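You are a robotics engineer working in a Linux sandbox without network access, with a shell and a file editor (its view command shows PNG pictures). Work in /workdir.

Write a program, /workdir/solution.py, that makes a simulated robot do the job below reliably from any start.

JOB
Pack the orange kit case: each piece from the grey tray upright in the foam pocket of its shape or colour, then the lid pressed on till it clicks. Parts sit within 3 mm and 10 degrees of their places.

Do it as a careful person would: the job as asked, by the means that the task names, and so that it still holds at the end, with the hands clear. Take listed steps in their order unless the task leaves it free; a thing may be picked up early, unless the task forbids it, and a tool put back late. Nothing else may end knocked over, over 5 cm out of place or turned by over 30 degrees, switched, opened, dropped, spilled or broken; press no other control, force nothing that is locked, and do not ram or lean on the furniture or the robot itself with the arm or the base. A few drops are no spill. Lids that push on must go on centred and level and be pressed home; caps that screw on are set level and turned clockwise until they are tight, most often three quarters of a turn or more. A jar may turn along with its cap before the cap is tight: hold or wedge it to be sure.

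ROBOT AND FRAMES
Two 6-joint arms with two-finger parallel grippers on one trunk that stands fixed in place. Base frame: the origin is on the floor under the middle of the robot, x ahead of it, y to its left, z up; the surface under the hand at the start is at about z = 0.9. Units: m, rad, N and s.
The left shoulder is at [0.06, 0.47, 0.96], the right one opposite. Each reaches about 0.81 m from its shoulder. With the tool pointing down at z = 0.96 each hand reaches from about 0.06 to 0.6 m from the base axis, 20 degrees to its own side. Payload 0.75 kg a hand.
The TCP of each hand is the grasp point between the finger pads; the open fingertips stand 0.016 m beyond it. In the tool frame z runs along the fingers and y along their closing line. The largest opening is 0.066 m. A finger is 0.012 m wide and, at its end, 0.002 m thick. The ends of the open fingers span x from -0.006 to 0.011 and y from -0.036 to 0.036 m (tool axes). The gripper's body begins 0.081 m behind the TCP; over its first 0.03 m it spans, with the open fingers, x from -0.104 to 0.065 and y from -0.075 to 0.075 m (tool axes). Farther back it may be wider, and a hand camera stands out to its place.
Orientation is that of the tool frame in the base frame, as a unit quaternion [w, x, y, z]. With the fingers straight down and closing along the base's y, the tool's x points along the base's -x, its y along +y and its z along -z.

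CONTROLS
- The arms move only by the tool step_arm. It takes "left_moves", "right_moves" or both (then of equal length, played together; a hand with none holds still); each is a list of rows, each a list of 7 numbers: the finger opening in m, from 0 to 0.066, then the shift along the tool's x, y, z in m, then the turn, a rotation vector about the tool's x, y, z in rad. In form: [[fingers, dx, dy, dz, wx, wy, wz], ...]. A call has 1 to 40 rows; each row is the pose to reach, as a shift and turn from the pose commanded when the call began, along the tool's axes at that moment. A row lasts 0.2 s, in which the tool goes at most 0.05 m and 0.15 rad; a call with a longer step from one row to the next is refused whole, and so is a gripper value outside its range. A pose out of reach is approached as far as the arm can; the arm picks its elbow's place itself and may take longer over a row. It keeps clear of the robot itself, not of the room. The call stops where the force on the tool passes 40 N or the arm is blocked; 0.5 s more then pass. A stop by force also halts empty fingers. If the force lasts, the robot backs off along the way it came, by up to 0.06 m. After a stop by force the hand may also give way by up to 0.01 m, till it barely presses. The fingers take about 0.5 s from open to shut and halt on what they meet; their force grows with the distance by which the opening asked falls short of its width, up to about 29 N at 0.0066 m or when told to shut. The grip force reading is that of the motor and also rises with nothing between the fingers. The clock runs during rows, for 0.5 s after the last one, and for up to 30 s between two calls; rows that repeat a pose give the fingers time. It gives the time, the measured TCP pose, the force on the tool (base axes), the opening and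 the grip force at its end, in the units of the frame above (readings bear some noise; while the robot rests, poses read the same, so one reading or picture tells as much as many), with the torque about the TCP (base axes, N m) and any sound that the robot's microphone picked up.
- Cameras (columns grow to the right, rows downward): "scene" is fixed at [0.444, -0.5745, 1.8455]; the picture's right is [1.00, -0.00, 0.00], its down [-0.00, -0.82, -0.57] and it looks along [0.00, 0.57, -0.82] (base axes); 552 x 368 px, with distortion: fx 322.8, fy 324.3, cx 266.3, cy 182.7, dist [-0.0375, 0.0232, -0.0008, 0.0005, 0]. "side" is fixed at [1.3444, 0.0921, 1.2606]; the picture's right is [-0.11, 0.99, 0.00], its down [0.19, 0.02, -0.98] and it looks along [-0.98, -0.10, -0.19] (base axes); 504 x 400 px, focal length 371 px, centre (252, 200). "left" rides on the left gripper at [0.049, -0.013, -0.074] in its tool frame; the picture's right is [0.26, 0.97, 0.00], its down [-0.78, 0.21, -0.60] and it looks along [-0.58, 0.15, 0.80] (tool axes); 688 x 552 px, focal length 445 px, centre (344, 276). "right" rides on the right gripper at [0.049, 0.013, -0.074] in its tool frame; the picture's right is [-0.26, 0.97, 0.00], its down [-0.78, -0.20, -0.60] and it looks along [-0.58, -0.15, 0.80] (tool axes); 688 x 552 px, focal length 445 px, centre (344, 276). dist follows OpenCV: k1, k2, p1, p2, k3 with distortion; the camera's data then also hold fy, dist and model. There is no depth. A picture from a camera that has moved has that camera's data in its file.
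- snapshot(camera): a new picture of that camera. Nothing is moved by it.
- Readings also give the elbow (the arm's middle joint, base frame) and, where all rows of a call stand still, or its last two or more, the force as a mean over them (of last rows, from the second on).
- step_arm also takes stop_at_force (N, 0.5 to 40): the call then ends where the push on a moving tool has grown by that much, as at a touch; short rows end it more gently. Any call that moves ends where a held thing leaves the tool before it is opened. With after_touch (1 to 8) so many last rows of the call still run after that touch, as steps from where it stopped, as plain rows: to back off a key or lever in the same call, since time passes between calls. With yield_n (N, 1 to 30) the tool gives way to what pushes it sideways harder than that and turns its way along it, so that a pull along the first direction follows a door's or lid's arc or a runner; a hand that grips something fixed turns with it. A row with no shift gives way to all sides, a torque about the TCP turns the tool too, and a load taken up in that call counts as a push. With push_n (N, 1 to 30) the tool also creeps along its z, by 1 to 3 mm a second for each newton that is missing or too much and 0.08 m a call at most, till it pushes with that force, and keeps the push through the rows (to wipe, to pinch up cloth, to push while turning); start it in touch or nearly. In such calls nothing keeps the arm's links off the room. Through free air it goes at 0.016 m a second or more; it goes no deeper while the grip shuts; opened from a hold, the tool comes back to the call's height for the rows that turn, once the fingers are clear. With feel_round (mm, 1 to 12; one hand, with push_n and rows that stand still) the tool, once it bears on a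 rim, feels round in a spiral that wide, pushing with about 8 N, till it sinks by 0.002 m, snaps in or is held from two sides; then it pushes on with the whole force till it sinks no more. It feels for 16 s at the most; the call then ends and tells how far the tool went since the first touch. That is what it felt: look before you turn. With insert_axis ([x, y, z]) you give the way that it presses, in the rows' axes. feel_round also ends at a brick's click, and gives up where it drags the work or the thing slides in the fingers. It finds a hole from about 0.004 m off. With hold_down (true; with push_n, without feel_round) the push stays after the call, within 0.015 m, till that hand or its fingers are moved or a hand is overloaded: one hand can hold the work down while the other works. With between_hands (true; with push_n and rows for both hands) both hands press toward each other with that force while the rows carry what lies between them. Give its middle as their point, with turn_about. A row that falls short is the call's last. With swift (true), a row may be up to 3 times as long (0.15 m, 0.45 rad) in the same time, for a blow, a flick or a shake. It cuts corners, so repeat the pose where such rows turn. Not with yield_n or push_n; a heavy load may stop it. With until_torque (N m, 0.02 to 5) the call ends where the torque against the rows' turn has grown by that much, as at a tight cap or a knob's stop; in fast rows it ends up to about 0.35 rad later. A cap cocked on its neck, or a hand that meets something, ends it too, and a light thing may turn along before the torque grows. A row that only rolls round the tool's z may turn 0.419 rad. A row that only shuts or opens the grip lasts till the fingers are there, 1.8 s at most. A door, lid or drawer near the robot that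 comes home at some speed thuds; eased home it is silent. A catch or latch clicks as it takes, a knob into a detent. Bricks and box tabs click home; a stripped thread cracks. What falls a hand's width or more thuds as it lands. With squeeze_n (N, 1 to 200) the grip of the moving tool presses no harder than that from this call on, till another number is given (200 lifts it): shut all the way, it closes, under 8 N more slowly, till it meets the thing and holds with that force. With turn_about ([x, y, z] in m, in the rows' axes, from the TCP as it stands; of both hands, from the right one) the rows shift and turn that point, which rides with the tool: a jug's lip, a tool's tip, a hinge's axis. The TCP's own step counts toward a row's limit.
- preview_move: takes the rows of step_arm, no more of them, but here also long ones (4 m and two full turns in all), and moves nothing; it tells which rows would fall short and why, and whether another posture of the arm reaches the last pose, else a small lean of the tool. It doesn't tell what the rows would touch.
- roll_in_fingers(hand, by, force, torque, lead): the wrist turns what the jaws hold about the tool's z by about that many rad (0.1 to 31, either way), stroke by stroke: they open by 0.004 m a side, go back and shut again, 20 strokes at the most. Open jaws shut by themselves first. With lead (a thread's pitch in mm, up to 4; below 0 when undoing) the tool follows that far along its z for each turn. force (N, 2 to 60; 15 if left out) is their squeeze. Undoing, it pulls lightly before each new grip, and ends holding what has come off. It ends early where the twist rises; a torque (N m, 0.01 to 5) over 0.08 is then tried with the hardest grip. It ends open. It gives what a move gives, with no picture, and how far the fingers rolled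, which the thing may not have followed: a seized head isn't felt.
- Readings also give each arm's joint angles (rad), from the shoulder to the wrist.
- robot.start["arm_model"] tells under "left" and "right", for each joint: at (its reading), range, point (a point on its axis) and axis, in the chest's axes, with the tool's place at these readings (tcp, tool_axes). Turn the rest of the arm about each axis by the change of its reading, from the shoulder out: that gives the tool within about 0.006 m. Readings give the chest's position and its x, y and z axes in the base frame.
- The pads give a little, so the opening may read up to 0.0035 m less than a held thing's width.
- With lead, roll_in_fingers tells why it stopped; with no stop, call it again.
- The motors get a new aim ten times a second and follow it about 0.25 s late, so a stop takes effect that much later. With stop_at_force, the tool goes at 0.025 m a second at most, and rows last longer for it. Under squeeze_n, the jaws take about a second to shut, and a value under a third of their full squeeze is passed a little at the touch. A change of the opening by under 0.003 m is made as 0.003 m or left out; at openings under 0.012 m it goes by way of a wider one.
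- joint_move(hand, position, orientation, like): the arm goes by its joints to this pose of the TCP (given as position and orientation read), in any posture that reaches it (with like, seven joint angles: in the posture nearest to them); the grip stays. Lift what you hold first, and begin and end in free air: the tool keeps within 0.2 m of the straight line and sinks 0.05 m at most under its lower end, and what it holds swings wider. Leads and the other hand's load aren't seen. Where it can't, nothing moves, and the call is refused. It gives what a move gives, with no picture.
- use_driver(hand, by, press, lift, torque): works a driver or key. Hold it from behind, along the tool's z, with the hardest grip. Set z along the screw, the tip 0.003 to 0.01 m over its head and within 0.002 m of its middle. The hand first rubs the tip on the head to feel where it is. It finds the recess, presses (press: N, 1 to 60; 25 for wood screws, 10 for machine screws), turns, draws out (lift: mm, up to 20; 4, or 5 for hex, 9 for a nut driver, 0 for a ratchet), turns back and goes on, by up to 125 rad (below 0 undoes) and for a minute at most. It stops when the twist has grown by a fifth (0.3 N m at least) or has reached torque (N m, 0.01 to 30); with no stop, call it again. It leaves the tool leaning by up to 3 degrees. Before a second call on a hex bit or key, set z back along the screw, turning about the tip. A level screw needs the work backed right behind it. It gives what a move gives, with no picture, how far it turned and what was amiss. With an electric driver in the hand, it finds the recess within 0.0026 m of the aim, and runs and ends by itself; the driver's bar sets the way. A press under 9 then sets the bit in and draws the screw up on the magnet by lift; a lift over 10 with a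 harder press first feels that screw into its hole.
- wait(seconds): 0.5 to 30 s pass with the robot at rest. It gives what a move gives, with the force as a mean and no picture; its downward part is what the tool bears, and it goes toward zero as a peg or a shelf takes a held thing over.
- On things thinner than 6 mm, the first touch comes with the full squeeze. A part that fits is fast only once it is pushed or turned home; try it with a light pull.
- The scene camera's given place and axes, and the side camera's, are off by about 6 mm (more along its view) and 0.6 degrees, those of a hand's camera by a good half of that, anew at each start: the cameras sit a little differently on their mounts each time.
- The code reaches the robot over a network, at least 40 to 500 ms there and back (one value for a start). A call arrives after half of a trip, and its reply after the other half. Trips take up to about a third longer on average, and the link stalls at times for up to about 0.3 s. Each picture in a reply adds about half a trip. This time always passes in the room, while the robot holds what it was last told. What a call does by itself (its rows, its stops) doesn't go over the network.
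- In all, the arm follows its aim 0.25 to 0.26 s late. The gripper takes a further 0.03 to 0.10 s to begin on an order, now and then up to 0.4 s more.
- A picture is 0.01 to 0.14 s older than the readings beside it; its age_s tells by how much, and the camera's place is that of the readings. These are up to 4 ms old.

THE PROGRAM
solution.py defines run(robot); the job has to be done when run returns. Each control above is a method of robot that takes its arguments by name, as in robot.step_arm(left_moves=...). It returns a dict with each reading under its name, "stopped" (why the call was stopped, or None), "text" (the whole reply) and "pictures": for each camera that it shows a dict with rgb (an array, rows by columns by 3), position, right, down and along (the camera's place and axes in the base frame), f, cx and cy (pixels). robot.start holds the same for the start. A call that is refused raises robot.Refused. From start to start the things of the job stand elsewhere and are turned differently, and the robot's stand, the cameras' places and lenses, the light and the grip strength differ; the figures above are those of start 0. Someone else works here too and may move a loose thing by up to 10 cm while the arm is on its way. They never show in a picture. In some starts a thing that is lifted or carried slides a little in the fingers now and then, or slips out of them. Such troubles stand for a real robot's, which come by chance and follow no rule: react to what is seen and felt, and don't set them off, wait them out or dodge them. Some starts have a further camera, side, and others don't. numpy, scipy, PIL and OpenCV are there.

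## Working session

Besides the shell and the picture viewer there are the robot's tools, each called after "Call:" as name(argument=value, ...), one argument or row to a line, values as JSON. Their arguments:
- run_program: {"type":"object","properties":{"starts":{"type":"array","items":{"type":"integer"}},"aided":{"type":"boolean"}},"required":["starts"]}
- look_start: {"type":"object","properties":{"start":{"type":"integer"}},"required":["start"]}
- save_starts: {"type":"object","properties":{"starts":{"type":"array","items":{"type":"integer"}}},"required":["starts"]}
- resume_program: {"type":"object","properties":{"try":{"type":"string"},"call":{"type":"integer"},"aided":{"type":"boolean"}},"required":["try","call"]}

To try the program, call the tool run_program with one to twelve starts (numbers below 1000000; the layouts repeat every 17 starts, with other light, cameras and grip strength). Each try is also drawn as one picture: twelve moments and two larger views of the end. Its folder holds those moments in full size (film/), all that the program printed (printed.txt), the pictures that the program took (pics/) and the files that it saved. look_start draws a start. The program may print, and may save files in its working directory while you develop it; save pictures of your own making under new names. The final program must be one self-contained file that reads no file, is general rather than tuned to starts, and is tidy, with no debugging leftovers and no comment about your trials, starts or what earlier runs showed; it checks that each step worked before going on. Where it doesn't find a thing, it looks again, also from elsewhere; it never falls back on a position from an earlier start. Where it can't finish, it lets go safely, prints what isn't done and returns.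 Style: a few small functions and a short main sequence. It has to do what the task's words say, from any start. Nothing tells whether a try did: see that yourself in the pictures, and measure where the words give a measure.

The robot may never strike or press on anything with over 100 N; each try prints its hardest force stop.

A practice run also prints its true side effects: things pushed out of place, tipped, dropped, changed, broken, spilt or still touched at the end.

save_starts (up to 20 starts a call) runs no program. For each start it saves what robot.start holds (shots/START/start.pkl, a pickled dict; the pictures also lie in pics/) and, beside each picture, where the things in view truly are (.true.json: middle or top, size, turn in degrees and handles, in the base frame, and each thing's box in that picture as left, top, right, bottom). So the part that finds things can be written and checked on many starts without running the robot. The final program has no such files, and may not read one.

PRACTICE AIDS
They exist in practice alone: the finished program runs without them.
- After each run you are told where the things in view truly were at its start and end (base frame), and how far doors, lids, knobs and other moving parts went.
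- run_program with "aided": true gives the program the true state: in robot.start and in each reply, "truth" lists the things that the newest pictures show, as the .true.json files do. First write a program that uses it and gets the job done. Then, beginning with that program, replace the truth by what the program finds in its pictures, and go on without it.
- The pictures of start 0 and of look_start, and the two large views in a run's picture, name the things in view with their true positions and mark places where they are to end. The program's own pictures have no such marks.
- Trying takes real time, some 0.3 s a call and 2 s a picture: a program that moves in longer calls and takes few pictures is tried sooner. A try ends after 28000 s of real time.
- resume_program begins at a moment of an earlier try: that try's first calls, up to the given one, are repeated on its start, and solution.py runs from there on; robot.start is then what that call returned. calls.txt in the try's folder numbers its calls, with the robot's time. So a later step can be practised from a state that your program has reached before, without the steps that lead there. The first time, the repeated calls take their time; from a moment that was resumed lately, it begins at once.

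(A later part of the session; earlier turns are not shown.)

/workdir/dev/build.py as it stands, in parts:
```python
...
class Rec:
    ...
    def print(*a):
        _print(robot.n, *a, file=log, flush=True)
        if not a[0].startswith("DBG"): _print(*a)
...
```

Call:
run_program(
  starts=[104,105,106,107,108,109,110,111,112,113,114,115],
  aided=false,
)

```text
start 104: the program ran to its end; ended at 1028 s after 374 calls; force stops 0; side effects: none; picture: runs/043_start104/film.png
truly, at the start (base frame, m): trial meter middle [0.525, 0.254, 0.927], turned -91.0 degrees; spare battery pack middle [0.403, 0.063, 0.929], turned 70.0 degrees; sealant bottle middle [0.462, 0.293, 0.93], turned 57.0 degrees; pipe union middle [0.481, 0.168, 0.927], turned -175.0 degrees; pipe union middle [0.458, 0.237, 0.927], turned 94.0 degrees; hot line transmitter middle [0.494, 0.107, 0.93], turned 5.0 degrees; cold line transmitter middle [0.366, 0.136, 0.926], turned -179.0 degrees; radio module middle [0.409, 0.128, 0.93], turned 99.0 degrees; orange case lid middle [0.448, -0.398, 0.936], turned 86.0 degrees; orange kit case middle [0.515, -0.13, 0.915], turned -90.0 degrees; kit goods tray middle [0.479, 0.184, 0.905], turned -91.0 degrees; back nuts drawer middle [0.668, 0.65, 1.027], slid to 0.0 (shut 0.0, open 0.105)
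truly, at the end (base frame, m): trial meter middle [0.552, -0.083, 0.933], turned -91.0 degrees; spare battery pack middle [0.552, -0.173, 0.935], turned 89.0 degrees; sealant bottle middle [0.551, -0.221, 0.936], turned 28.0 degrees; pipe union middle [0.484, -0.087, 0.933], turned 109.0 degrees; pipe union middle [0.485, -0.039, 0.933], turned 48.0 degrees; hot line transmitter middle [0.484, -0.134, 0.936], turned -72.0 degrees; cold line transmitter middle [0.485, -0.177, 0.936], turned -148.0 degrees; radio module middle [0.484, -0.221, 0.936], turned 180.0 degrees; orange case lid middle [0.514, -0.13, 0.96], turned 90.0 degrees; back nuts drawer middle [0.668, 0.65, 1.027], slid to 0.0 (shut 0.0, open 0.105); failed resin print middle [0.627, 0.514, 0.917], turned -65.0 degrees
truly, parts that move: back nuts drawer slides from 0 (shut) to 105 (open) mm: 0 at the start, 0 to 0 on the way, 0 at the end; programmer lid turns from 0 (shut) to 105 (open) degrees: -0 at the start, -0 to -0 on the way, -0 at the end; brass union nut turns from 0 (shut) to 360 (open) degrees: 0 at the start, 0 to 0 on the way, 0 at the end; spacers drawer slides from 0 (shut) to 105 (open) mm: 0 at the start, 0 to 0 on the way, 0 at the end; spare drawer slides from 0 (shut) to 105 (open) mm: 0 at the start, 0 to 0 on the way, 0 at the end; olives drawer slides from 0 (shut) to 105 (open) mm: 0 at the start, 0 to 0 on the way, 0 at the end; rotors drawer slides from 0 (shut) to 105 (open) mm: 0 at the start, 0 to 0 on the way, 0 at the end; flash button slides from 0 (shut) to 2 (open) mm: -0 at the start, -0 to -0 on the way, -0 at the end
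The case is packed and its lid has clicked shut.

start 105: the program ran to its end; ended at 881 s after 356 calls; force stops 0; side effects: none; picture: runs/043_start105/film.png
truly, at the start (base frame, m): trial meter middle [0.52, 0.352, 0.927], turned -90.0 degrees; spare battery pack middle [0.557, 0.119, 0.925], turned -10.0 degrees; sealant bottle middle [0.427, 0.397, 0.93], turned -90.0 degrees; pipe union middle [0.488, 0.258, 0.927], turned 106.0 degrees; pipe union middle [0.483, 0.164, 0.927], turned -161.0 degrees; hot line transmitter middle [0.582, 0.175, 0.926], turned -132.0 degrees; cold line transmitter middle [0.407, 0.12, 0.926], turned 25.0 degrees; radio module middle [0.366, 0.199, 0.926], turned -105.0 degrees; orange case lid middle [0.556, -0.313, 0.938], turned -55.0 degrees; kit goods tray middle [0.475, 0.282, 0.905], turned -90.0 degrees; orange kit case middle [0.515, -0.03, 0.915], turned -90.0 degrees
truly, at the end (base frame, m): trial meter middle [0.553, 0.019, 0.933], turned -90.0 degrees; spare battery pack middle [0.553, -0.071, 0.935], turned -90.0 degrees; sealant bottle middle [0.552, -0.118, 0.936], turned -135.0 degrees; pipe union middle [0.484, 0.062, 0.933], turned 92.0 degrees; pipe union middle [0.484, 0.014, 0.933], turned -176.0 degrees; hot line transmitter middle [0.483, -0.032, 0.936], turned -146.0 degrees; cold line transmitter middle [0.484, -0.076, 0.936], turned -7.0 degrees; radio module middle [0.485, -0.118, 0.936], turned -89.0 degrees; orange case lid middle [0.514, -0.029, 0.96], turned 91.0 degrees; failed resin print middle [0.627, 0.614, 0.917], turned -65.0 degrees; kit goods tray middle [0.475, 0.282, 0.905], turned -90.0 degrees
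truly, parts that move: programmer lid turns from 0 (shut) to 105 (open) degrees: -0 at the start, -0 to -0 on the way, -0 at the end; hand pump plunger slides from 0 (shut) to 35 (open) mm: -0 at the start, -0 to -0 on the way, -0 at the end; brass union nut turns from 0 (shut) to 360 (open) degrees: 0 at the start, 0 to 0 on the way, 0 at the end; meter power button slides from 0 (shut) to 1 (open) mm: -0 at the start, -0 to -0 on the way, -0 at the end; flash button slides from 0 (shut) to 2 (open) mm: -0 at the start, -0 to -0 on the way, -0 at the end; logger rocker switch turns from -11 (shut) to 11 (open) degrees: -11 at the start, -11 to -11 on the way, -11 at the end; board test button slides from 0 (shut) to 0 (open) mm: -0 at the start, -0 to -0 on the way, -0 at the end; back nuts drawer slides from 0 (shut) to 105 (open) mm: 0 at the start, 0 to 0 on the way, 0 at the end
The case is packed and its lid has clicked shut.

start 106: the program ran to its end; ended at 942 s after 395 calls; force stops 0; side effects: none; picture: runs/043_start106/film.png
truly, at the start (base frame, m): trial meter middle [0.48, 0.276, 0.927], turned 102.0 degrees; spare battery pack middle [0.414, 0.339, 0.929], turned -90.0 degrees; sealant bottle middle [0.497, 0.397, 0.926], turned -110.0 degrees; pipe union middle [0.404, 0.4, 0.923], turned -81.0 degrees; pipe union middle [0.315, 0.393, 0.923], turned 126.0 degrees; hot line transmitter middle [0.426, 0.172, 0.93], turned -171.0 degrees; cold line transmitter middle [0.408, 0.29, 0.93], turned 144.0 degrees; radio module middle [0.42, 0.064, 0.926], turned 134.0 degrees; orange case lid middle [0.504, -0.355, 0.938], turned -41.0 degrees; kit goods tray middle [0.425, 0.231, 0.905], turned -90.0 degrees; orange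 kit case middle [0.465, -0.08, 0.915], turned -90.0 degrees
truly, at the end (base frame, m): trial meter middle [0.502, -0.033, 0.933], turned 90.0 degrees; spare battery pack middle [0.502, -0.124, 0.935], turned -91.0 degrees; sealant bottle middle [0.502, -0.172, 0.936], turned -156.0 degrees; pipe union middle [0.434, -0.04, 0.933], turned -127.0 degrees; pipe union middle [0.433, 0.009, 0.933], turned 95.0 degrees; hot line transmitter middle [0.434, -0.085, 0.936], turned -171.0 degrees; cold line transmitter middle [0.434, -0.128, 0.936], turned 99.0 degrees; radio module middle [0.433, -0.172, 0.936], turned 179.0 degrees; orange case lid middle [0.464, -0.081, 0.96], turned 90.0 degrees; flash button middle [0.577, -0.643, 0.943], slid to -0.0 (shut 0.0, open 0.002); failed resin print middle [0.577, 0.564, 0.917], turned -65.0 degrees; programmer lid middle [0.649, -0.6, 0.959], turned to -0.0 degrees (shut 0.0, open 105.0); board programmer middle [0.635, -0.6, 0.927], turned -90.0 degrees; top tool drawer middle [0.499, 0.68, 0.779], slid to 0.0 (shut 0.0, open 0.475)
truly, parts that move: top tool drawer slides from 0 (shut) to 475 (open) mm: 0 at the start, 0 to 0 on the way, 0 at the end; flash button slides from 0 (shut) to 2 (open) mm: -0 at the start, -0 to -0 on the way, -0 at the end; programmer lid turns from 0 (shut) to 105 (open) degrees: -0 at the start, -0 to -0 on the way, -0 at the end; spare drawer slides from 0 (shut) to 105 (open) mm: 0 at the start, 0 to 0 on the way, 0 at the end; brass union nut turns from 0 (shut) to 360 (open) degrees: 0 at the start, 0 to 0 on the way, 0 at the end; logger rocker switch turns from -11 (shut) to 11 (open) degrees: -11 at the start, -11 to -11 on the way, -11 at the end; spacers drawer slides from 0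 (shut) to 105 (open) mm: 0 at the start, 0 to 0 on the way, 0 at the end; meter power button slides from 0 (shut) to 1 (open) mm: -0 at the start, -0 to -0 on the way, -0 at the end
The case is packed and its lid has clicked shut.

start 107: the program ran to its end; ended at 943 s after 371 calls; force stops 0; side effects: none; picture: runs/043_start107/film.png
truly, at the start (base frame, m): trial meter middle [0.488, 0.325, 0.927], turned -70.0 degrees; spare battery pack middle [0.367, 0.203, 0.929], turned 31.0 degrees; sealant bottle middle [0.472, 0.447, 0.926], turned -97.0 degrees; pipe union middle [0.428, 0.202, 0.927], turned 171.0 degrees; pipe union middle [0.399, 0.264, 0.927], turned -139.0 degrees; hot line transmitter middle [0.497, 0.18, 0.93], turned 74.0 degrees; cold line transmitter middle [0.421, 0.363, 0.93], turned 147.0 degrees; radio module middle [0.314, 0.227, 0.926], turned -15.0 degrees; orange case lid middle [0.476, -0.306, 0.938], turned 61.0 degrees; kit goods tray middle [0.425, 0.282, 0.905], turned -90.0 degrees; flash button middle [0.577, -0.593, 0.943], slid to -0.0 (shut 0.0, open 0.002); programmer lid middle [0.65, -0.55, 0.959], turned to -0.0 degrees (shut 0.0, open 105.0); board programmer middle [0.635, -0.55, 0.927], turned -90.0 degrees
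truly, at the end (base frame, m): trial meter middle [0.504, 0.016, 0.933], turned -90.0 degrees; spare battery pack middle [0.503, -0.074, 0.935], turned -90.0 degrees; sealant bottle middle [0.503, -0.121, 0.936], turned -155.0 degrees; pipe union middle [0.435, 0.059, 0.933], turned 172.0 degrees; pipe union middle [0.435, 0.011, 0.933], turned -153.0 degrees; hot line transmitter middle [0.436, -0.037, 0.936], turned 59.0 degrees; cold line transmitter middle [0.437, -0.08, 0.936], turned 133.0 degrees; radio module middle [0.436, -0.123, 0.936], turned 1.0 degrees; orange case lid middle [0.466, -0.032, 0.96], turned 90.0 degrees; flash button middle [0.577, -0.593, 0.943], slid to -0.0 (shut 0.0, open 0.002); failed resin print middle [0.577, 0.614, 0.917], turned -65.0 degrees; kit goods tray middle [0.425, 0.282, 0.905], turned -90.0 degrees; programmer lid middle [0.65, -0.55, 0.959], turned to -0.0 degrees (shut 0.0, open 105.0); board programmer middle [0.635, -0.55, 0.927], turned -90.0 degrees
truly, parts that move: flash button slides from 0 (shut) to 2 (open) mm: -0 at the start, -0 to -0 on the way, -0 at the end; programmer lid turns from 0 (shut) to 105 (open) degrees: -0 at the start, -0 to -0 on the way, -0 at the end; hand pump plunger slides from 0 (shut) to 35 (open) mm: -0 at the start, -0 to -0 on the way, -0 at the end; back nuts drawer slides from 0 (shut) to 105 (open) mm: 0 at the start, 0 to 0 on the way, 0 at the end; spacers drawer slides from 0 (shut) to 105 (open) mm: 0 at the start, 0 to 0 on the way, 0 at the end; brass union nut turns from 0 (shut) to 360 (open) degrees: 0 at the start, 0 to 0 on the way, 0 at the end; logger rocker switch turns from -11 (shut) to 11 (open) degrees: -11 at the start, -11 to -11 on the way, -11 at the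 end
The case is packed and its lid has clicked shut.

start 108: the program ran to its end; ended at 945 s after 328 calls; force stops 0; side effects: none; picture: runs/043_start108/film.png
truly, at the start (base frame, m): trial meter middle [0.47, 0.302, 0.927], turned -90.0 degrees; spare battery pack middle [0.387, 0.107, 0.929], turned 168.0 degrees; sealant bottle middle [0.349, 0.309, 0.93], turned -19.0 degrees; pipe union middle [0.499, 0.177, 0.927], turned -7.0 degrees; pipe union middle [0.484, 0.108, 0.927], turned 170.0 degrees; hot line transmitter middle [0.318, 0.181, 0.926], turned -140.0 degrees; cold line transmitter middle [0.344, 0.446, 0.912], turned -10.0 degrees; radio module middle [0.397, 0.155, 0.93], turned 87.0 degrees; orange case lid middle [0.511, -0.382, 0.938], turned 19.0 degrees; kit goods tray middle [0.425, 0.232, 0.905], turned -90.0 degrees; flash button middle [0.577, -0.643, 0.943], slid to -0.0 (shut 0.0, open 0.002); orange kit case middle [0.465, -0.08, 0.915], turned -90.0 degrees; programmer lid middle [0.65, -0.6, 0.959], turned to -0.0 degrees (shut 0.0, open 105.0); printed meter cover middle [0.665, 0.123, 0.928], turned 3.0 degrees; board programmer middle [0.635, -0.6, 0.927], turned -90.0 degrees
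truly, at the end (base frame, m): trial meter middle [0.502, -0.032, 0.933], turned -90.0 degrees; spare battery pack middle [0.502, -0.122, 0.935], turned 90.0 degrees; sealant bottle middle [0.503, -0.17, 0.936], turned -48.0 degrees; pipe union middle [0.435, -0.039, 0.933], turned -39.0 degrees; pipe union middle [0.434, 0.01, 0.933], turned 179.0 degrees; hot line transmitter middle [0.434, -0.084, 0.936], turned 175.0 degrees; cold line transmitter middle [0.435, -0.128, 0.936], turned 6.0 degrees; radio module middle [0.434, -0.17, 0.936], turned 90.0 degrees; orange case lid middle [0.465, -0.08, 0.96], turned 90.0 degrees; flash button middle [0.577, -0.643, 0.943], slid to -0.0 (shut 0.0, open 0.002); failed resin print middle [0.577, 0.564, 0.917], turned -65.0 degrees; programmer lid middle [0.65, -0.6, 0.959], turned to -0.0 degrees (shut 0.0, open 105.0); board programmer middle [0.635, -0.6, 0.927], turned -90.0 degrees
truly, parts that move: flash button slides from 0 (shut) to 2 (open) mm: -0 at the start, -0 to -0 on the way, -0 at the end; programmer lid turns from 0 (shut) to 105 (open) degrees: -0 at the start, -0 to -0 on the way, -0 at the end; hand pump plunger slides from 0 (shut) to 35 (open) mm: -0 at the start, -0 to -0 on the way, -0 at the end; brass union nut turns from 0 (shut) to 360 (open) degrees: 0 at the start, 0 to 0 on the way, 0 at the end; meter power button slides from 0 (shut) to 1 (open) mm: -0 at the start, -0 to -0 on the way, -0 at the end; board test button slides from 0 (shut) to 0 (open) mm: -0 at the start, -0 to -0 on the way, -0 at the end; red vent tap turns from 0 (shut) to 90 (open) degrees: 90 at the start, 90 to 90 on the way, 90 at the end
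The case is packed and its lid has clicked shut.

start 109: the program ran to its end; ended at 872 s after 360 calls; force stops 0; side effects: none; picture: runs/043_start109/film.png
truly, at the start (base frame, m): trial meter middle [0.419, 0.322, 0.927], turned -93.0 degrees; spare battery pack middle [0.454, 0.116, 0.929], turned -57.0 degrees; sealant bottle middle [0.33, 0.4, 0.926], turned -15.0 degrees; pipe union middle [0.429, 0.179, 0.927], turned -18.0 degrees; pipe union middle [0.481, 0.205, 0.927], turned -96.0 degrees; hot line transmitter middle [0.501, 0.07, 0.926], turned -166.0 degrees; cold line transmitter middle [0.367, 0.349, 0.93], turned 171.0 degrees; radio module middle [0.503, 0.322, 0.93], turned -7.0 degrees; orange case lid middle [0.394, -0.384, 0.936], turned -72.0 degrees; kit goods tray middle [0.425, 0.233, 0.905], turned -90.0 degrees; flash button middle [0.577, -0.643, 0.943], slid to -0.0 (shut 0.0, open 0.002); printed meter cover middle [0.665, 0.123, 0.928], turned 2.0 degrees; programmer lid middle [0.65, -0.6, 0.959], turned to -0.0 degrees (shut 0.0, open 105.0); board programmer middle [0.635, -0.6, 0.927], turned -90.0 degrees; orange kit case middle [0.465, -0.08, 0.915], turned -90.0 degrees; failed resin print middle [0.577, 0.564, 0.917], turned -65.0 degrees
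truly, at the end (base frame, m): trial meter middle [0.504, -0.032, 0.933], turned 90.0 degrees; spare battery pack middle [0.502, -0.122, 0.935], turned -90.0 degrees; sealant bottle middle [0.503, -0.169, 0.936], turned -60.0 degrees; pipe union middle [0.436, -0.037, 0.933], turned -32.0 degrees; pipe union middle [0.434, 0.009, 0.933], turned -112.0 degrees; hot line transmitter middle [0.435, -0.085, 0.936], turned 179.0 degrees; cold line transmitter middle [0.434, -0.127, 0.936], turned 112.0 degrees; radio module middle [0.435, -0.169, 0.936], turned 0.0 degrees; orange case lid middle [0.465, -0.08, 0.96], turned 90.0 degrees; flash button middle [0.577, -0.643, 0.943], slid to -0.0 (shut 0.0, open 0.002); failed resin print middle [0.577, 0.564, 0.917], turned -65.0 degrees; programmer lid middle [0.65, -0.6, 0.959], turned to -0.0 degrees (shut 0.0, open 105.0); board programmer middle [0.635, -0.6, 0.927], turned -90.0 degrees; kit goods tray middle [0.425, 0.233, 0.905], turned -90.0 degrees
truly, parts that move: flash button slides from 0 (shut) to 2 (open) mm: -0 at the start, -0 to -0 on the way, -0 at the end; programmer lid turns from 0 (shut) to 105 (open) degrees: -0 at the start, -0 to -0 on the way, -0 at the end; brass union nut turns from 0 (shut) to 360 (open) degrees: 0 at the start, 0 to 0 on the way, 0 at the end; logger rocker switch turns from -11 (shut) to 11 (open) degrees: -11 at the start, -11 to -11 on the way, -11 at the end; board test button slides from 0 (shut) to 0 (open) mm: -0 at the start, -0 to -0 on the way, -0 at the end
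The case is packed and its lid has clicked shut.

start 110: the program ran to its end; ended at 872 s after 322 calls; force stops 0; side effects: none; picture: runs/043_start110/film.png
truly, at the start (base frame, m): trial meter middle [0.506, 0.266, 0.927], turned -90.0 degrees; spare battery pack middle [0.441, 0.107, 0.929], turned 163.0 degrees; sealant bottle middle [0.392, 0.326, 0.93], turned -73.0 degrees; pipe union middle [0.509, 0.151, 0.927], turned -90.0 degrees; pipe union middle [0.413, 0.201, 0.927], turned -90.0 degrees; hot line transmitter middle [0.579, 0.17, 0.926], turned 122.0 degrees; cold line transmitter middle [0.463, 0.018, 0.926], turned 48.0 degrees; radio module middle [0.455, 0.152, 0.93], turned -113.0 degrees; orange case lid middle [0.444, -0.422, 0.936], turned -2.0 degrees; orange kit case middle [0.515, -0.13, 0.915], turned -90.0 degrees; olives drawer middle [0.668, 0.75, 1.027], slid to 0.0 (shut 0.0, open 0.105); back nuts drawer middle [0.668, 0.65, 1.027], slid to 0.0 (shut 0.0, open 0.105); rotors drawer middle [0.668, 0.75, 0.973], slid to 0.0 (shut 0.0, open 0.105); seals drawer middle [0.668, 0.85, 1.027], slid to 0.0 (shut 0.0, open 0.105); turbine rotor middle [0.668, 0.754, 0.967], turned 28.0 degrees; cable gland middle [0.634, 0.828, 0.916], turned 13.0 degrees
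truly, at the end (base frame, m): trial meter middle [0.553, -0.082, 0.933], turned -90.0 degrees; spare battery pack middle [0.553, -0.173, 0.935], turned 90.0 degrees; sealant bottle middle [0.553, -0.22, 0.936], turned -109.0 degrees; pipe union middle [0.485, -0.087, 0.933], turned -149.0 degrees; pipe union middle [0.485, -0.04, 0.933], turned -136.0 degrees; hot line transmitter middle [0.485, -0.133, 0.936], turned 126.0 degrees; cold line transmitter middle [0.486, -0.176, 0.936], turned 35.0 degrees; radio module middle [0.486, -0.219, 0.936], turned -90.0 degrees; orange case lid middle [0.515, -0.13, 0.96], turned 90.0 degrees; flash button middle [0.627, -0.693, 0.943], slid to -0.0 (shut 0.0, open 0.002); back nuts drawer middle [0.668, 0.65, 1.027], slid to 0.0 (shut 0.0, open 0.105); failed resin print middle [0.627, 0.514, 0.917], turned -65.0 degrees
truly, parts that move: olives drawer slides from 0 (shut) to 105 (open) mm: 0 at the start, 0 to 0 on the way, 0 at the end; back nuts drawer slides from 0 (shut) to 105 (open) mm: 0 at the start, 0 to 0 on the way, 0 at the end; rotors drawer slides from 0 (shut) to 105 (open) mm: 0 at the start, 0 to 0 on the way, 0 at the end; seals drawer slides from 0 (shut) to 105 (open) mm: 0 at the start, 0 to 0 on the way, 0 at the end; flash button slides from 0 (shut) to 2 (open) mm: -0 at the start, -0 to -0 on the way, -0 at the end; programmer lid turns from 0 (shut) to 105 (open) degrees: -0 at the start, -0 to -0 on the way, -0 at the end; brass union nut turns from 0 (shut) to 360 (open) degrees: 0 at the start, 0 to 0 on the way, 0 at the end; spare drawer slides from 0 (shut) to 105 (open) mm: 0 at the start, 0 to 0 on the way, 0 at the end
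The case is packed and its lid has clicked shut.

start 111: the program ran to its end; ended at 836 s after 338 calls; force stops 0; side effects: none; picture: runs/043_start111/film.png
truly, at the start (base frame, m): trial meter middle [0.489, 0.33, 0.927], turned -108.0 degrees; spare battery pack middle [0.447, 0.152, 0.929], turned -74.0 degrees; sealant bottle middle [0.415, 0.261, 0.93], turned 123.0 degrees; pipe union middle [0.494, 0.233, 0.927], turned -111.0 degrees; pipe union middle [0.381, 0.146, 0.927], turned -115.0 degrees; hot line transmitter middle [0.404, 0.203, 0.93], turned -111.0 degrees; cold line transmitter middle [0.397, 0.07, 0.926], turned 134.0 degrees; radio module middle [0.338, 0.08, 0.926], turned 93.0 degrees; orange case lid middle [0.488, -0.324, 0.938], turned 174.0 degrees; orange kit case middle [0.465, -0.08, 0.915], turned -90.0 degrees; back nuts drawer middle [0.618, 0.7, 1.027], slid to 0.0 (shut 0.0, open 0.105); kit goods tray middle [0.434, 0.246, 0.905], turned -88.0 degrees; spacers drawer middle [0.618, 0.7, 0.973], slid to 0.0 (shut 0.0, open 0.105); olives drawer middle [0.618, 0.8, 1.027], slid to 0.0 (shut 0.0, open 0.105); hex spacer middle [0.618, 0.704, 0.968], turned 39.0 degrees; failed resin print middle [0.577, 0.564, 0.917], turned -65.0 degrees
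truly, at the end (base frame, m): trial meter middle [0.503, -0.032, 0.933], turned 90.0 degrees; spare battery pack middle [0.503, -0.122, 0.935], turned -92.0 degrees; sealant bottle middle [0.502, -0.169, 0.936], turned 122.0 degrees; pipe union middle [0.436, -0.037, 0.933], turned -140.0 degrees; pipe union middle [0.435, 0.01, 0.933], turned -116.0 degrees; hot line transmitter middle [0.435, -0.083, 0.936], turned -97.0 degrees; cold line transmitter middle [0.436, -0.126, 0.936], turned 120.0 degrees; radio module middle [0.435, -0.17, 0.936], turned 90.0 degrees; orange case lid middle [0.465, -0.079, 0.96], turned -90.0 degrees; failed resin print middle [0.577, 0.564, 0.917], turned -65.0 degrees; programmer lid middle [0.649, -0.6, 0.959], turned to -0.0 degrees (shut 0.0, open 105.0); board programmer middle [0.635, -0.6, 0.927], turned -90.0 degrees; kit goods tray middle [0.434, 0.246, 0.905], turned -88.0 degrees
truly, parts that move: back nuts drawer slides from 0 (shut) to 105 (open) mm: 0 at the start, 0 to 0 on the way, 0 at the end; spacers drawer slides from 0 (shut) to 105 (open) mm: 0 at the start, 0 to 0 on the way, 0 at the end; olives drawer slides from 0 (shut) to 105 (open) mm: 0 at the start, 0 to 0 on the way, 0 at the end; spare drawer slides from 0 (shut) to 105 (open) mm: 0 at the start, 0 to 0 on the way, 0 at the end; programmer lid turns from 0 (shut) to 105 (open) degrees: -0 at the start, -0 to -0 on the way, -0 at the end; brass union nut turns from 0 (shut) to 360 (open) degrees: 0 at the start, 0 to 0 on the way, 0 at the end; flash button slides from 0 (shut) to 2 (open) mm: -0 at the start, -0 to -0 on the way, -0 at the end; left double base unit door turns from 0 (shut) to 108 (open) degrees: 0 at the start, 0 to 0 on the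 way, 0 at the end
The case is packed and its lid has clicked shut.

start 112: the program ran to its end; ended at 728 s after 312 calls; force stops 0; side effects: none; picture: runs/043_start112/film.png
truly, at the start (base frame, m): trial meter middle [0.433, 0.378, 0.927], turned -12.0 degrees; spare battery pack middle [0.373, 0.255, 0.929], turned -98.0 degrees; sealant bottle middle [0.414, 0.473, 0.93], turned -94.0 degrees; pipe union middle [0.498, 0.306, 0.927], turned -94.0 degrees; pipe union middle [0.42, 0.308, 0.927], turned 48.0 degrees; hot line transmitter middle [0.507, 0.232, 0.93], turned 43.0 degrees; cold line transmitter middle [0.555, 0.351, 0.92], turned 67.0 degrees; radio module middle [0.443, 0.169, 0.926], turned -173.0 degrees; orange case lid middle [0.467, -0.348, 0.936], turned 179.0 degrees; kit goods tray middle [0.453, 0.355, 0.905], turned -94.0 degrees; flash button middle [0.627, -0.543, 0.943], slid to -0.0 (shut 0.0, open 0.002); programmer lid middle [0.7, -0.5, 0.959], turned to -0.0 degrees (shut 0.0, open 105.0)
truly, at the end (base frame, m): trial meter middle [0.553, 0.068, 0.933], turned -90.0 degrees; spare battery pack middle [0.553, -0.021, 0.935], turned -90.0 degrees; sealant bottle middle [0.553, -0.069, 0.936], turned -155.0 degrees; pipe union middle [0.485, 0.063, 0.933], turned -125.0 degrees; pipe union middle [0.486, 0.111, 0.933], turned 17.0 degrees; hot line transmitter middle [0.486, 0.016, 0.936], turned 28.0 degrees; cold line transmitter middle [0.485, -0.026, 0.936], turned 119.0 degrees; radio module middle [0.486, -0.069, 0.936], turned 90.0 degrees; orange case lid middle [0.516, 0.021, 0.96], turned -90.0 degrees; kit goods tray middle [0.454, 0.354, 0.905], turned -94.0 degrees; flash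 button middle [0.627, -0.543, 0.943], slid to -0.0 (shut 0.0, open 0.002)
truly, parts that move: flash button slides from 0 (shut) to 2 (open) mm: -0 at the start, -0 to -0 on the way, -0 at the end; programmer lid turns from 0 (shut) to 105 (open) degrees: -0 at the start, -0 to -0 on the way, -0 at the end; brass union nut turns from 0 (shut) to 360 (open) degrees: 0 at the start, 0 to 0 on the way, 0 at the end; back nuts drawer slides from 0 (shut) to 105 (open) mm: 0 at the start, 0 to 0 on the way, 0 at the end; spacers drawer slides from 0 (shut) to 105 (open) mm: 0 at the start, 0 to 0 on the way, 0 at the end; meter power button slides from 0 (shut) to 1 (open) mm: -0 at the start, -0 to -0 on the way, -0 at the end; spare drawer slides from 0 (shut) to 105 (open) mm: 0 at the start, 0 to 0 on the way, 0 at the end; board test button slides from 0 (shut) to 0 (open) mm: -0 at the start, -0 to -0 on the way, -0 at the end
The case is packed and its lid has clicked shut.

start 113: the program ran to its end; ended at 1183 s after 436 calls; force stops 0; side effects: none; picture: runs/043_start113/film.png
truly, at the start (base frame, m): trial meter middle [0.558, 0.42, 0.927], turned -79.0 degrees; spare battery pack middle [0.516, 0.301, 0.929], turned -5.0 degrees; sealant bottle middle [0.474, 0.499, 0.926], turned 62.0 degrees; pipe union middle [0.572, 0.315, 0.927], turned -65.0 degrees; pipe union middle [0.539, 0.228, 0.927], turned -6.0 degrees; hot line transmitter middle [0.631, 0.285, 0.927], turned 73.0 degrees; cold line transmitter middle [0.496, 0.167, 0.926], turned -134.0 degrees; radio module middle [0.415, 0.474, 0.926], turned 26.0 degrees; orange case lid middle [0.501, -0.282, 0.936], turned -5.0 degrees; kit goods tray middle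 [0.525, 0.332, 0.905], turned -90.0 degrees; flash button middle [0.677, -0.543, 0.943], slid to -0.0 (shut 0.0, open 0.002)
truly, at the end (base frame, m): trial meter middle [0.574, 0.065, 0.933], turned -90.0 degrees; spare battery pack middle [0.573, -0.024, 0.935], turned -90.0 degrees; sealant bottle middle [0.573, -0.073, 0.936], turned 3.0 degrees; pipe union middle [0.506, 0.059, 0.933], turned -111.0 degrees; pipe union middle [0.506, 0.108, 0.933], turned -20.0 degrees; hot line transmitter middle [0.506, 0.015, 0.936], turned 57.0 degrees; cold line transmitter middle [0.507, -0.03, 0.936], turned -118.0 degrees; radio module middle [0.505, -0.072, 0.936], turned 1.0 degrees; orange case lid middle [0.536, 0.018, 0.96], turned 90.0 degrees; kit goods tray middle [0.524, 0.332, 0.905], turned -90.0 degrees
truly, parts that move: flash button slides from 0 (shut) to 2 (open) mm: -0 at the start, -0 to -0 on the way, -0 at the end; programmer lid turns from 0 (shut) to 105 (open) degrees: -0 at the start, -0 to -0 on the way, -0 at the end; hand pump plunger slides from 0 (shut) to 35 (open) mm: -0 at the start, -0 to -0 on the way, -0 at the end; red vent tap turns from 0 (shut) to 90 (open) degrees: 90 at the start, 90 to 90 on the way, 90 at the end; meter power button slides from 0 (shut) to 1 (open) mm: -0 at the start, -0 to -0 on the way, -0 at the end; brass union nut turns from 0 (shut) to 360 (open) degrees: 0 at the start, 0 to 0 on the way, 0 at the end; spare drawer slides from 0 (shut) to 105 (open) mm: 0 at the start, 0 to 0 on the way, 0 at the end; spacers drawer slides from 0 (shut) to 105 (open) mm: 0 at the start, 0 to 0 on the way, 0 at the end
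The case is packed and its lid has clicked shut.

start 114: the program ran to its end; ended at 904 s after 386 calls; force stops 0; side effects: none; picture: runs/043_start114/film.png
truly, at the start (base frame, m): trial meter middle [0.446, 0.325, 0.927], turned 64.0 degrees; spare battery pack middle [0.361, 0.151, 0.929], turned 88.0 degrees; sealant bottle middle [0.348, 0.315, 0.93], turned -35.0 degrees; pipe union middle [0.473, 0.187, 0.927], turned -90.0 degrees; pipe union middle [0.378, 0.222, 0.927], turned 170.0 degrees; hot line transmitter middle [0.316, 0.198, 0.926], turned -98.0 degrees; cold line transmitter middle [0.316, 0.381, 0.926], turned -87.0 degrees; radio module middle [0.469, 0.113, 0.93], turned -108.0 degrees; orange case lid middle [0.415, -0.411, 0.936], turned 67.0 degrees; kit goods tray middle [0.425, 0.232, 0.905], turned -90.0 degrees; orange kit case middle [0.465, -0.08, 0.915], turned -90.0 degrees; failed resin print middle [0.577, 0.564, 0.917], turned -65.0 degrees; printed meter cover middle [0.665, 0.123, 0.928], turned 2.0 degrees; brass union nut middle [0.725, 0.168, 0.926], turned to 0.0 degrees (shut 0.0, open 360.0); back nuts drawer middle [0.618, 0.7, 1.027], slid to 0.0 (shut 0.0, open 0.105); pressure logger middle [0.771, 0.314, 0.937], turned -78.0 degrees
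truly, at the end (base frame, m): trial meter middle [0.502, -0.034, 0.933], turned -90.0 degrees; spare battery pack middle [0.502, -0.124, 0.935], turned 90.0 degrees; sealant bottle middle [0.502, -0.171, 0.936], turned -66.0 degrees; pipe union middle [0.434, 0.007, 0.933], turned -104.0 degrees; pipe union middle [0.434, -0.039, 0.933], turned 134.0 degrees; hot line transmitter middle [0.434, -0.085, 0.936], turned -158.0 degrees; cold line transmitter middle [0.434, -0.128, 0.936], turned -148.0 degrees; radio module middle [0.433, -0.172, 0.936], turned -90.0 degrees; orange case lid middle [0.464, -0.082, 0.96], turned -90.0 degrees; flash button middle [0.577, -0.643, 0.943], slid to -0.0 (shut 0.0, open 0.002); failed resin print middle [0.577, 0.564, 0.917], turned -65.0 degrees; programmer lid middle [0.649, -0.6, 0.959], turned to -0.0 degrees (shut 0.0, open 105.0); board programmer middle [0.635, -0.6, 0.927], turned -90.0 degrees; kit goods tray middle [0.425, 0.232, 0.905], turned -90.0 degrees
truly, parts that move: brass union nut turns from 0 (shut) to 360 (open) degrees: 0 at the start, 0 to 0 on the way, 0 at the end; back nuts drawer slides from 0 (shut) to 105 (open) mm: 0 at the start, 0 to 0 on the way, 0 at the end; spacers drawer slides from 0 (shut) to 105 (open) mm: 0 at the start, 0 to 0 on the way, 0 at the end; flash button slides from 0 (shut) to 2 (open) mm: -0 at the start, -0 to -0 on the way, -0 at the end; programmer lid turns from 0 (shut) to 105 (open) degrees: -0 at the start, -0 to -0 on the way, -0 at the end; logger rocker switch turns from -11 (shut) to 11 (open) degrees: -11 at the start, -11 to -11 on the way, -11 at the end; meter power button slides from 0 (shut) to 1 (open) mm: -0 at the start, -0 to -0 on the way, -0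 at the end; board test button slides from 0 (shut) to 0 (open) mm: -0 at the start, -0 to -0 on the way, -0 at the end
The case is packed and its lid has clicked shut.

start 115: the program ran to its end; ended at 878 s after 372 calls; force stops 0; side effects: none; picture: runs/043_start115/film.png
truly, at the start (base frame, m): trial meter middle [0.535, 0.394, 0.927], turned -87.0 degrees; spare battery pack middle [0.479, 0.329, 0.929], turned 36.0 degrees; sealant bottle middle [0.428, 0.277, 0.93], turned -55.0 degrees; pipe union middle [0.427, 0.199, 0.927], turned -43.0 degrees; pipe union middle [0.502, 0.194, 0.927], turned 74.0 degrees; hot line transmitter middle [0.49, 0.281, 0.93], turned -175.0 degrees; cold line transmitter middle [0.573, 0.278, 0.93], turned -78.0 degrees; radio module middle [0.481, 0.414, 0.93], turned 104.0 degrees; orange case lid middle [0.496, -0.325, 0.936], turned -166.0 degrees; orange kit case middle [0.565, 0.02, 0.915], turned -90.0 degrees
truly, at the end (base frame, m): trial meter middle [0.568, 0.062, 0.933], turned -92.0 degrees; spare battery pack middle [0.565, -0.029, 0.935], turned -91.0 degrees; sealant bottle middle [0.563, -0.077, 0.936], turned -85.0 degrees; pipe union middle [0.499, 0.057, 0.933], turned -45.0 degrees; pipe union middle [0.5, 0.106, 0.933], turned 57.0 degrees; hot line transmitter middle [0.499, 0.011, 0.936], turned 167.0 degrees; cold line transmitter middle [0.497, -0.031, 0.936], turned -97.0 degrees; radio module middle [0.497, -0.075, 0.936], turned 88.0 degrees; orange case lid middle [0.528, 0.014, 0.96], turned -91.0 degrees; kit goods tray middle [0.494, 0.322, 0.905], turned -87.0 degrees
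truly, parts that move: programmer lid turns from 0 (shut) to 105 (open) degrees: -0 at the start, -0 to -0 on the way, -0 at the end; brass union nut turns from 0 (shut) to 360 (open) degrees: 0 at the start, 0 to 0 on the way, 0 at the end; meter power button slides from 0 (shut) to 1 (open) mm: -0 at the start, -0 to -0 on the way, -0 at the end; hand pump plunger slides from 0 (shut) to 35 (open) mm: -0 at the start, -0 to -0 on the way, -0 at the end; flash button slides from 0 (shut) to 2 (open) mm: -0 at the start, -0 to -0 on the way, -0 at the end
The case is packed and its lid has clicked shut.
```

```bash
cd /workdir; cmp solution.py final_v1.py && echo same; ls runs/043_start113; head -c 1500 runs/043_start113/calls.txt; echo; cat runs/043_start113/printed.txt; for d in runs/043_*; do echo "$d $(grep -c -i 'stop' $d/calls.txt) $(grep -i -c 'thud\|left the\|slip' $d/calls.txt)"; done; cat dev/ev.sh
```

```text
same
calls.txt
film
film.png
pics
printed.txt
solution.py
1 1.6 s step_arm
2 2.8 s joint_move
3 7.9 s step_arm
4 9.5 s step_arm
5 10.7 s joint_move
6 14.0 s step_arm
7 14.5 s snapshot
8 22.4 s step_arm
9 22.9 s snapshot
10 27.2 s step_arm
11 27.7 s snapshot
12 31.9 s step_arm
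13 32.4 s snapshot
14 38.9 s step_arm
15 41.7 s step_arm
16 42.1 s snapshot
17 46.4 s step_arm
18 46.9 s snapshot
19 50.5 s step_arm
20 51.1 s snapshot
21 59.9 s step_arm
22 65.2 s step_arm
23 70.8 s step_arm
24 71.3 s snapshot
25 76.0 s step_arm
26 76.5 s snapshot
27 80.5 s step_arm
28 80.9 s snapshot
29 85.5 s step_arm
30 85.9 s snapshot
31 93.5 s step_arm
32 100.2 s step_arm
33 103.6 s step_arm
34 104.2 s snapshot
35 107.5 s step_arm
36 108.0 s snapshot
37 116.2 s step_arm
38 119.6 s step_arm
39 124.0 s step_arm
40 124.6 s snapshot
41 130.1 s step_arm
42 130.6 s snapshot
43 136.5 s step_arm
44 136.9 s snapshot
45 147.7 s step_arm
46 149.4 s step_arm
47 151.2 s step_arm
48 152.8 s step_arm
49 155.2 s step_arm
50 158.5 s step_arm
51 160.9 s step_arm
52 165.5 s step_arm
53 166.0 s snapshot
54 171.8 s step_arm
55 174.4 s step_arm
56 174.9 s snapshot
57 209.4 s step_arm
58 209.9 s snapshot
59 220.8 s step_arm
60 221.2 s snapshot
61 242.7 s step_arm
62 243.2 s snapshot
63 255.5 s step_arm
64 256.0 s snapshot
65 261.7 s step_arm
66 262.1 s snapshot
67 273.3 s step_arm
68 273.8 s snapshot
69 275.6 s step_arm
70 277.8 s step_arm
71 279.8 s step_arm
72 282.4 s step_arm
73 283.0 s snapshot
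74 293.9 s step_arm
75 294.4 s snapshot
76 306.5 s step_arm
77 307.0 s snapshot

The case is packed and its lid has clicked shut.
runs/043_start104 0 0
runs/043_start105 0 0
runs/043_start106 0 0
runs/043_start107 0 0
runs/043_start108 0 0
runs/043_start109 0 0
runs/043_start110 0 0
runs/043_start111 0 0
runs/043_start112 0 0
runs/043_start113 0 0
runs/043_start114 0 0
runs/043_start115 0 0
#!/bin/bash
# events of a batch
for d in /workdir/runs/$1_*; do echo "== $(basename $d): $(sed 's/ DBG//' $d/log.txt | awk '/STOP/{s=$0; sub(/.*hand\): /,"",s); printf "%s STOP(%s) ",$1,substr(s,1,18); next} / lost | no plan | not there | far slid | gone | too wide |Interrupted|REFUSED|heard/{printf "%s %s %s %s; ",$1,$2,$3,substr($4,1,6)} / hop /{h++} END{printf " hops=%d",h}')"; done
```

View /workdir/runs/043_start113/film.png

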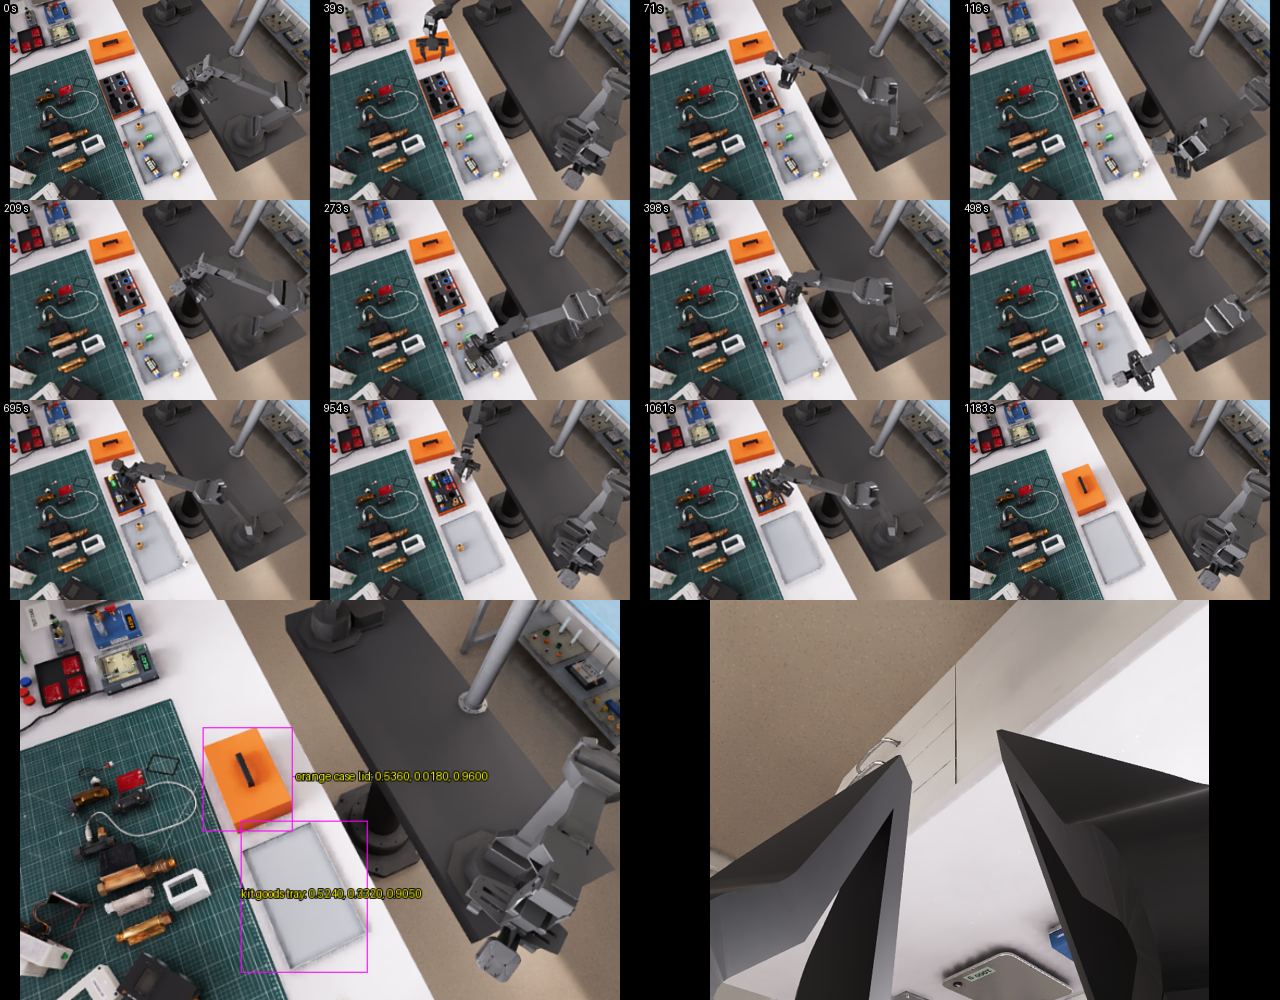

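View /workdir/runs/043_start108/film.png

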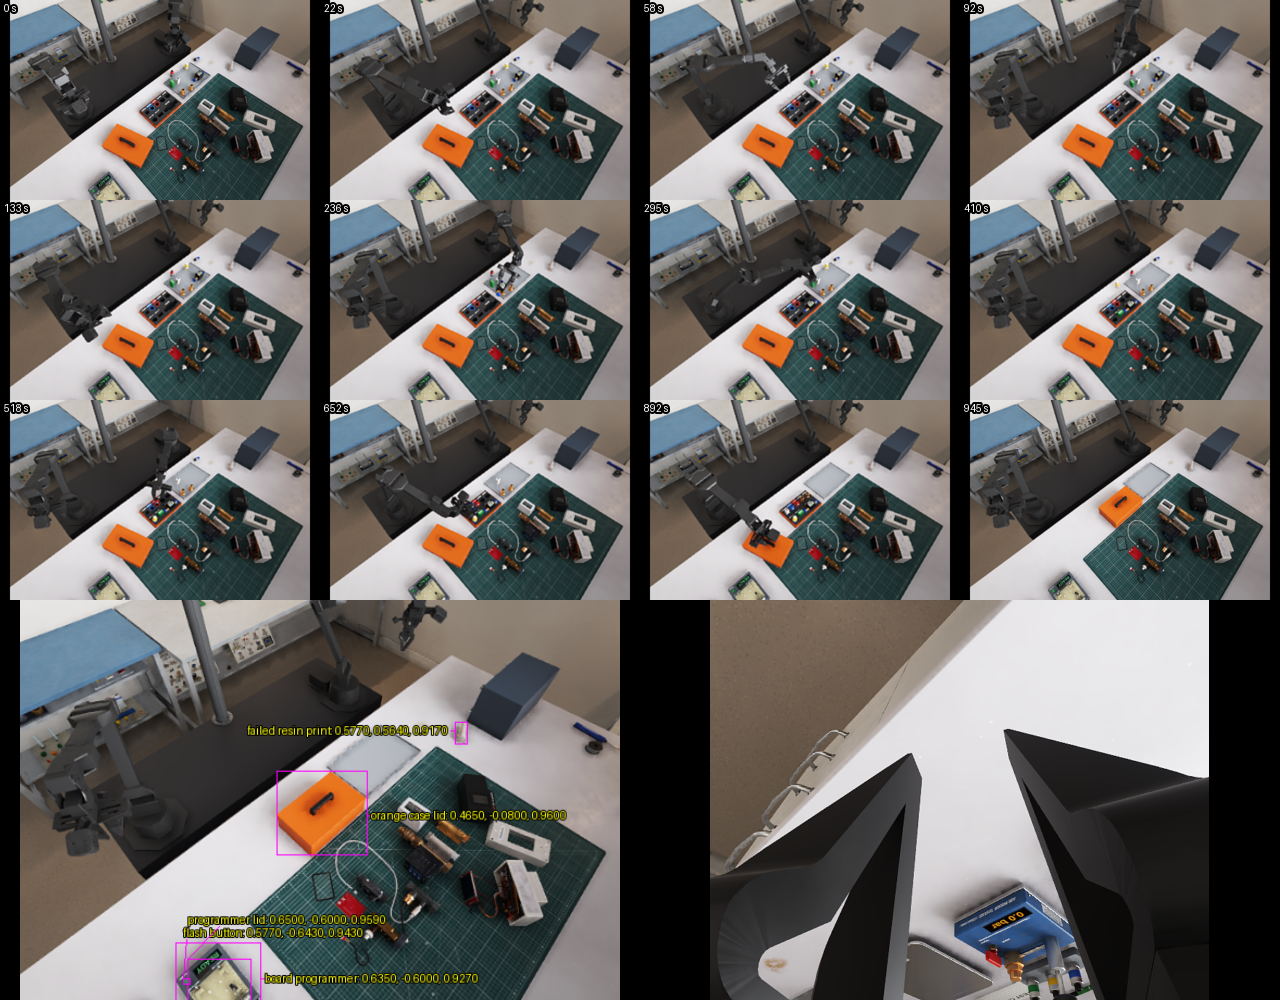

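```bash
cd /workdir; ls runs/043_start113/pics | head -8; ls runs/043_start113/pics | wc -l; cat runs/043_start113/pics/$(ls runs/043_start113/pics | grep json | sed -n 8p); echo; bash dev/ev.sh 042
```

```text
000_left.json
000_left.png
000_right.json
000_right.png
000_scene.json
000_scene.png
000_side.json
000_side.png
250
{"position": [0.3586, 0.0693, 1.1385], "right": [0.682, -0.2738, 0.6782], "down": [-0.5106, -0.8422, 0.1734], "along": [0.5236, -0.4645, -0.7141], "f": 445.2, "cx": 344.0, "cy": 276.0, "age_s": 0.085}
== 042_start100: 277 STOP(the held thing lef) 277 heard: thud ; 278 lost union ; 356 heard: snap ;  hops=13
== 042_start101: 62 STOP(the held thing lef) 63 lost meter ; 163 gone radio 0.15; 214 gone union 0.07; 281 STOP(it sank and bears ) 397 heard: snap ;  hops=13
== 042_start102: 374 heard: snap ;  hops=12
== 042_start103: 348 heard: snap ;  hops=13
== 042_start92: 60 STOP(the held thing lef) 61 lost meter ; 76 far slid 0.9; 182 gone union 0.06; 289 STOP(the held thing lef) 290 lost union ; 371 heard: snap ;  hops=14
== 042_start93: 99 gone cold transm; 338 heard: snap ;  hops=12
== 042_start94: 357 heard: snap ;  hops=12
== 042_start95: 92 STOP(the held thing lef) 92 heard: thud ; 93 lost battery ; 112 STOP(the held thing lef) 113 lost hot transm; 228 STOP(the held thing lef) 229 lost battery ; 318 STOP(the held thing lef) 319 lost battery ; 400 heard: snap ;  hops=16
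== 042_start96: 341 heard: snap ;  hops=12
== 042_start97: 208 gone radio 0.23; 344 heard: snap ;  hops=12
== 042_start98: 126 gone union 0.14; 143 gone radio 0.21; 376 heard: snap ;  hops=13
== 042_start99: 57 gone union 0.16; 373 not there union; 429 heard: snap ;  hops=15
```

```bash
cd /workdir; cat > /tmp/meas.py <<'E'
import numpy as np
# meter, battery, bottle, union, union, hot, cold, radio, lid(x,y,yaw); yaws of meter, battery, radio
D={
104:([.552,-.083,.552,-.173,.551,-.221,.484,-.087,.485,-.039,.484,-.134,.485,-.177,.484,-.221],(.514,-.13,90),(-91,89,180)),
105:([.553,.019,.553,-.071,.552,-.118,.484,.062,.484,.014,.483,-.032,.484,-.076,.485,-.118],(.514,-.029,91),(-90,-90,-89)),
106:([.502,-.033,.502,-.124,.502,-.172,.434,-.04,.433,.009,.434,-.085,.434,-.128,.433,-.172],(.464,-.081,90),(90,-91,179)),
107:([.504,.016,.503,-.074,.503,-.121,.435,.059,.435,.011,.436,-.037,.437,-.08,.436,-.123],(.466,-.032,90),(-90,-90,1)),
108:([.502,-.032,.502,-.122,.503,-.17,.435,-.039,.434,.01,.434,-.084,.435,-.128,.434,-.17],(.465,-.08,90),(-90,90,90)),
109:([.504,-.032,.502,-.122,.503,-.169,.436,-.037,.434,.009,.435,-.085,.434,-.127,.435,-.169],(.465,-.08,90),(90,-90,0)),
110:([.553,-.082,.553,-.173,.553,-.22,.485,-.087,.485,-.04,.485,-.133,.486,-.176,.486,-.219],(.515,-.13,90),(-90,90,-90)),
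111:([.503,-.032,.503,-.122,.502,-.169,.436,-.037,.435,.01,.435,-.083,.436,-.126,.435,-.17],(.465,-.079,-90),(90,-92,90)),
112:([.553,.068,.553,-.021,.553,-.069,.485,.063,.486,.111,.486,.016,.485,-.026,.486,-.069],(.516,.021,-90),(-90,-90,90)),
113:([.574,.065,.573,-.024,.573,-.073,.506,.059,.506,.108,.506,.015,.507,-.03,.505,-.072],(.536,.018,90),(-90,-90,1)),
114:([.502,-.034,.502,-.124,.502,-.171,.434,.007,.434,-.039,.434,-.085,.434,-.128,.433,-.172],(.464,-.082,-90),(-90,90,-90)),
115:([.568,.062,.565,-.029,.563,-.077,.499,.057,.5,.106,.499,.011,.497,-.031,.497,-.075],(.528,.014,-91),(-92,-91,88)),
}
P=np.array([(-48,38),(42,38),(90,38),(-42,-30),(-90,-30),(4,-30),(47,-30),(90,-30)])
for s,(p,(x,y,yaw),ys) in D.items():
    a=np.radians(yaw-180 if yaw>0 else yaw); R=np.array([[np.cos(a),-np.sin(a)],[np.sin(a),np.cos(a)]])
    L=(np.reshape(p,(-1,2))-[x,y])@R*1000
    if L[3,0]<L[4,0]: L[[3,4]]=L[[4,3]]
    e=np.linalg.norm(L-P,axis=1)
    print(s,'mm',e.round(1),'deg',[abs((v-yaw+45)%90-45) for v in ys])
E
python /tmp/meas.py
```

```text
104 mm [1.  1.  1.4 1.  1.4 0.  1.  1. ] deg [1, 1, 0]
105 mm [2.  0.7 1.6 1.7 2.2 1.9 1.  1.6] deg [1, 1, 0]
106 mm [0.  1.  1.  1.  1.  0.  0.  1.4] deg [0, 1, 1]
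107 mm [0.  1.  1.4 1.4 1.4 1.  1.4 1. ] deg [0, 0, 1]
108 mm [1. 1. 0. 1. 1. 1. 1. 1.] deg [0, 0, 0]
109 mm [1.  1.  1.  1.4 1.4 1.  1.  1. ] deg [0, 0, 0]
110 mm [0.  1.  0.  1.  0.  1.  1.4 1.4] deg [0, 0, 0]
111 mm [1. 1. 1. 1. 1. 0. 1. 1.] deg [0, 2, 0]
112 mm [1.4 1.  1.  1.  0.  1.  1.  0. ] deg [0, 0, 0]
113 mm [1.  1.  1.4 1.  0.  1.  1.4 1. ] deg [0, 0, 1]
114 mm [0. 0. 1. 1. 1. 1. 1. 1.] deg [0, 0, 0]
115 mm [1.3 0.4 1.5 0.5 1.5 1.2 1.5 0.7] deg [1, 0, 1]
```

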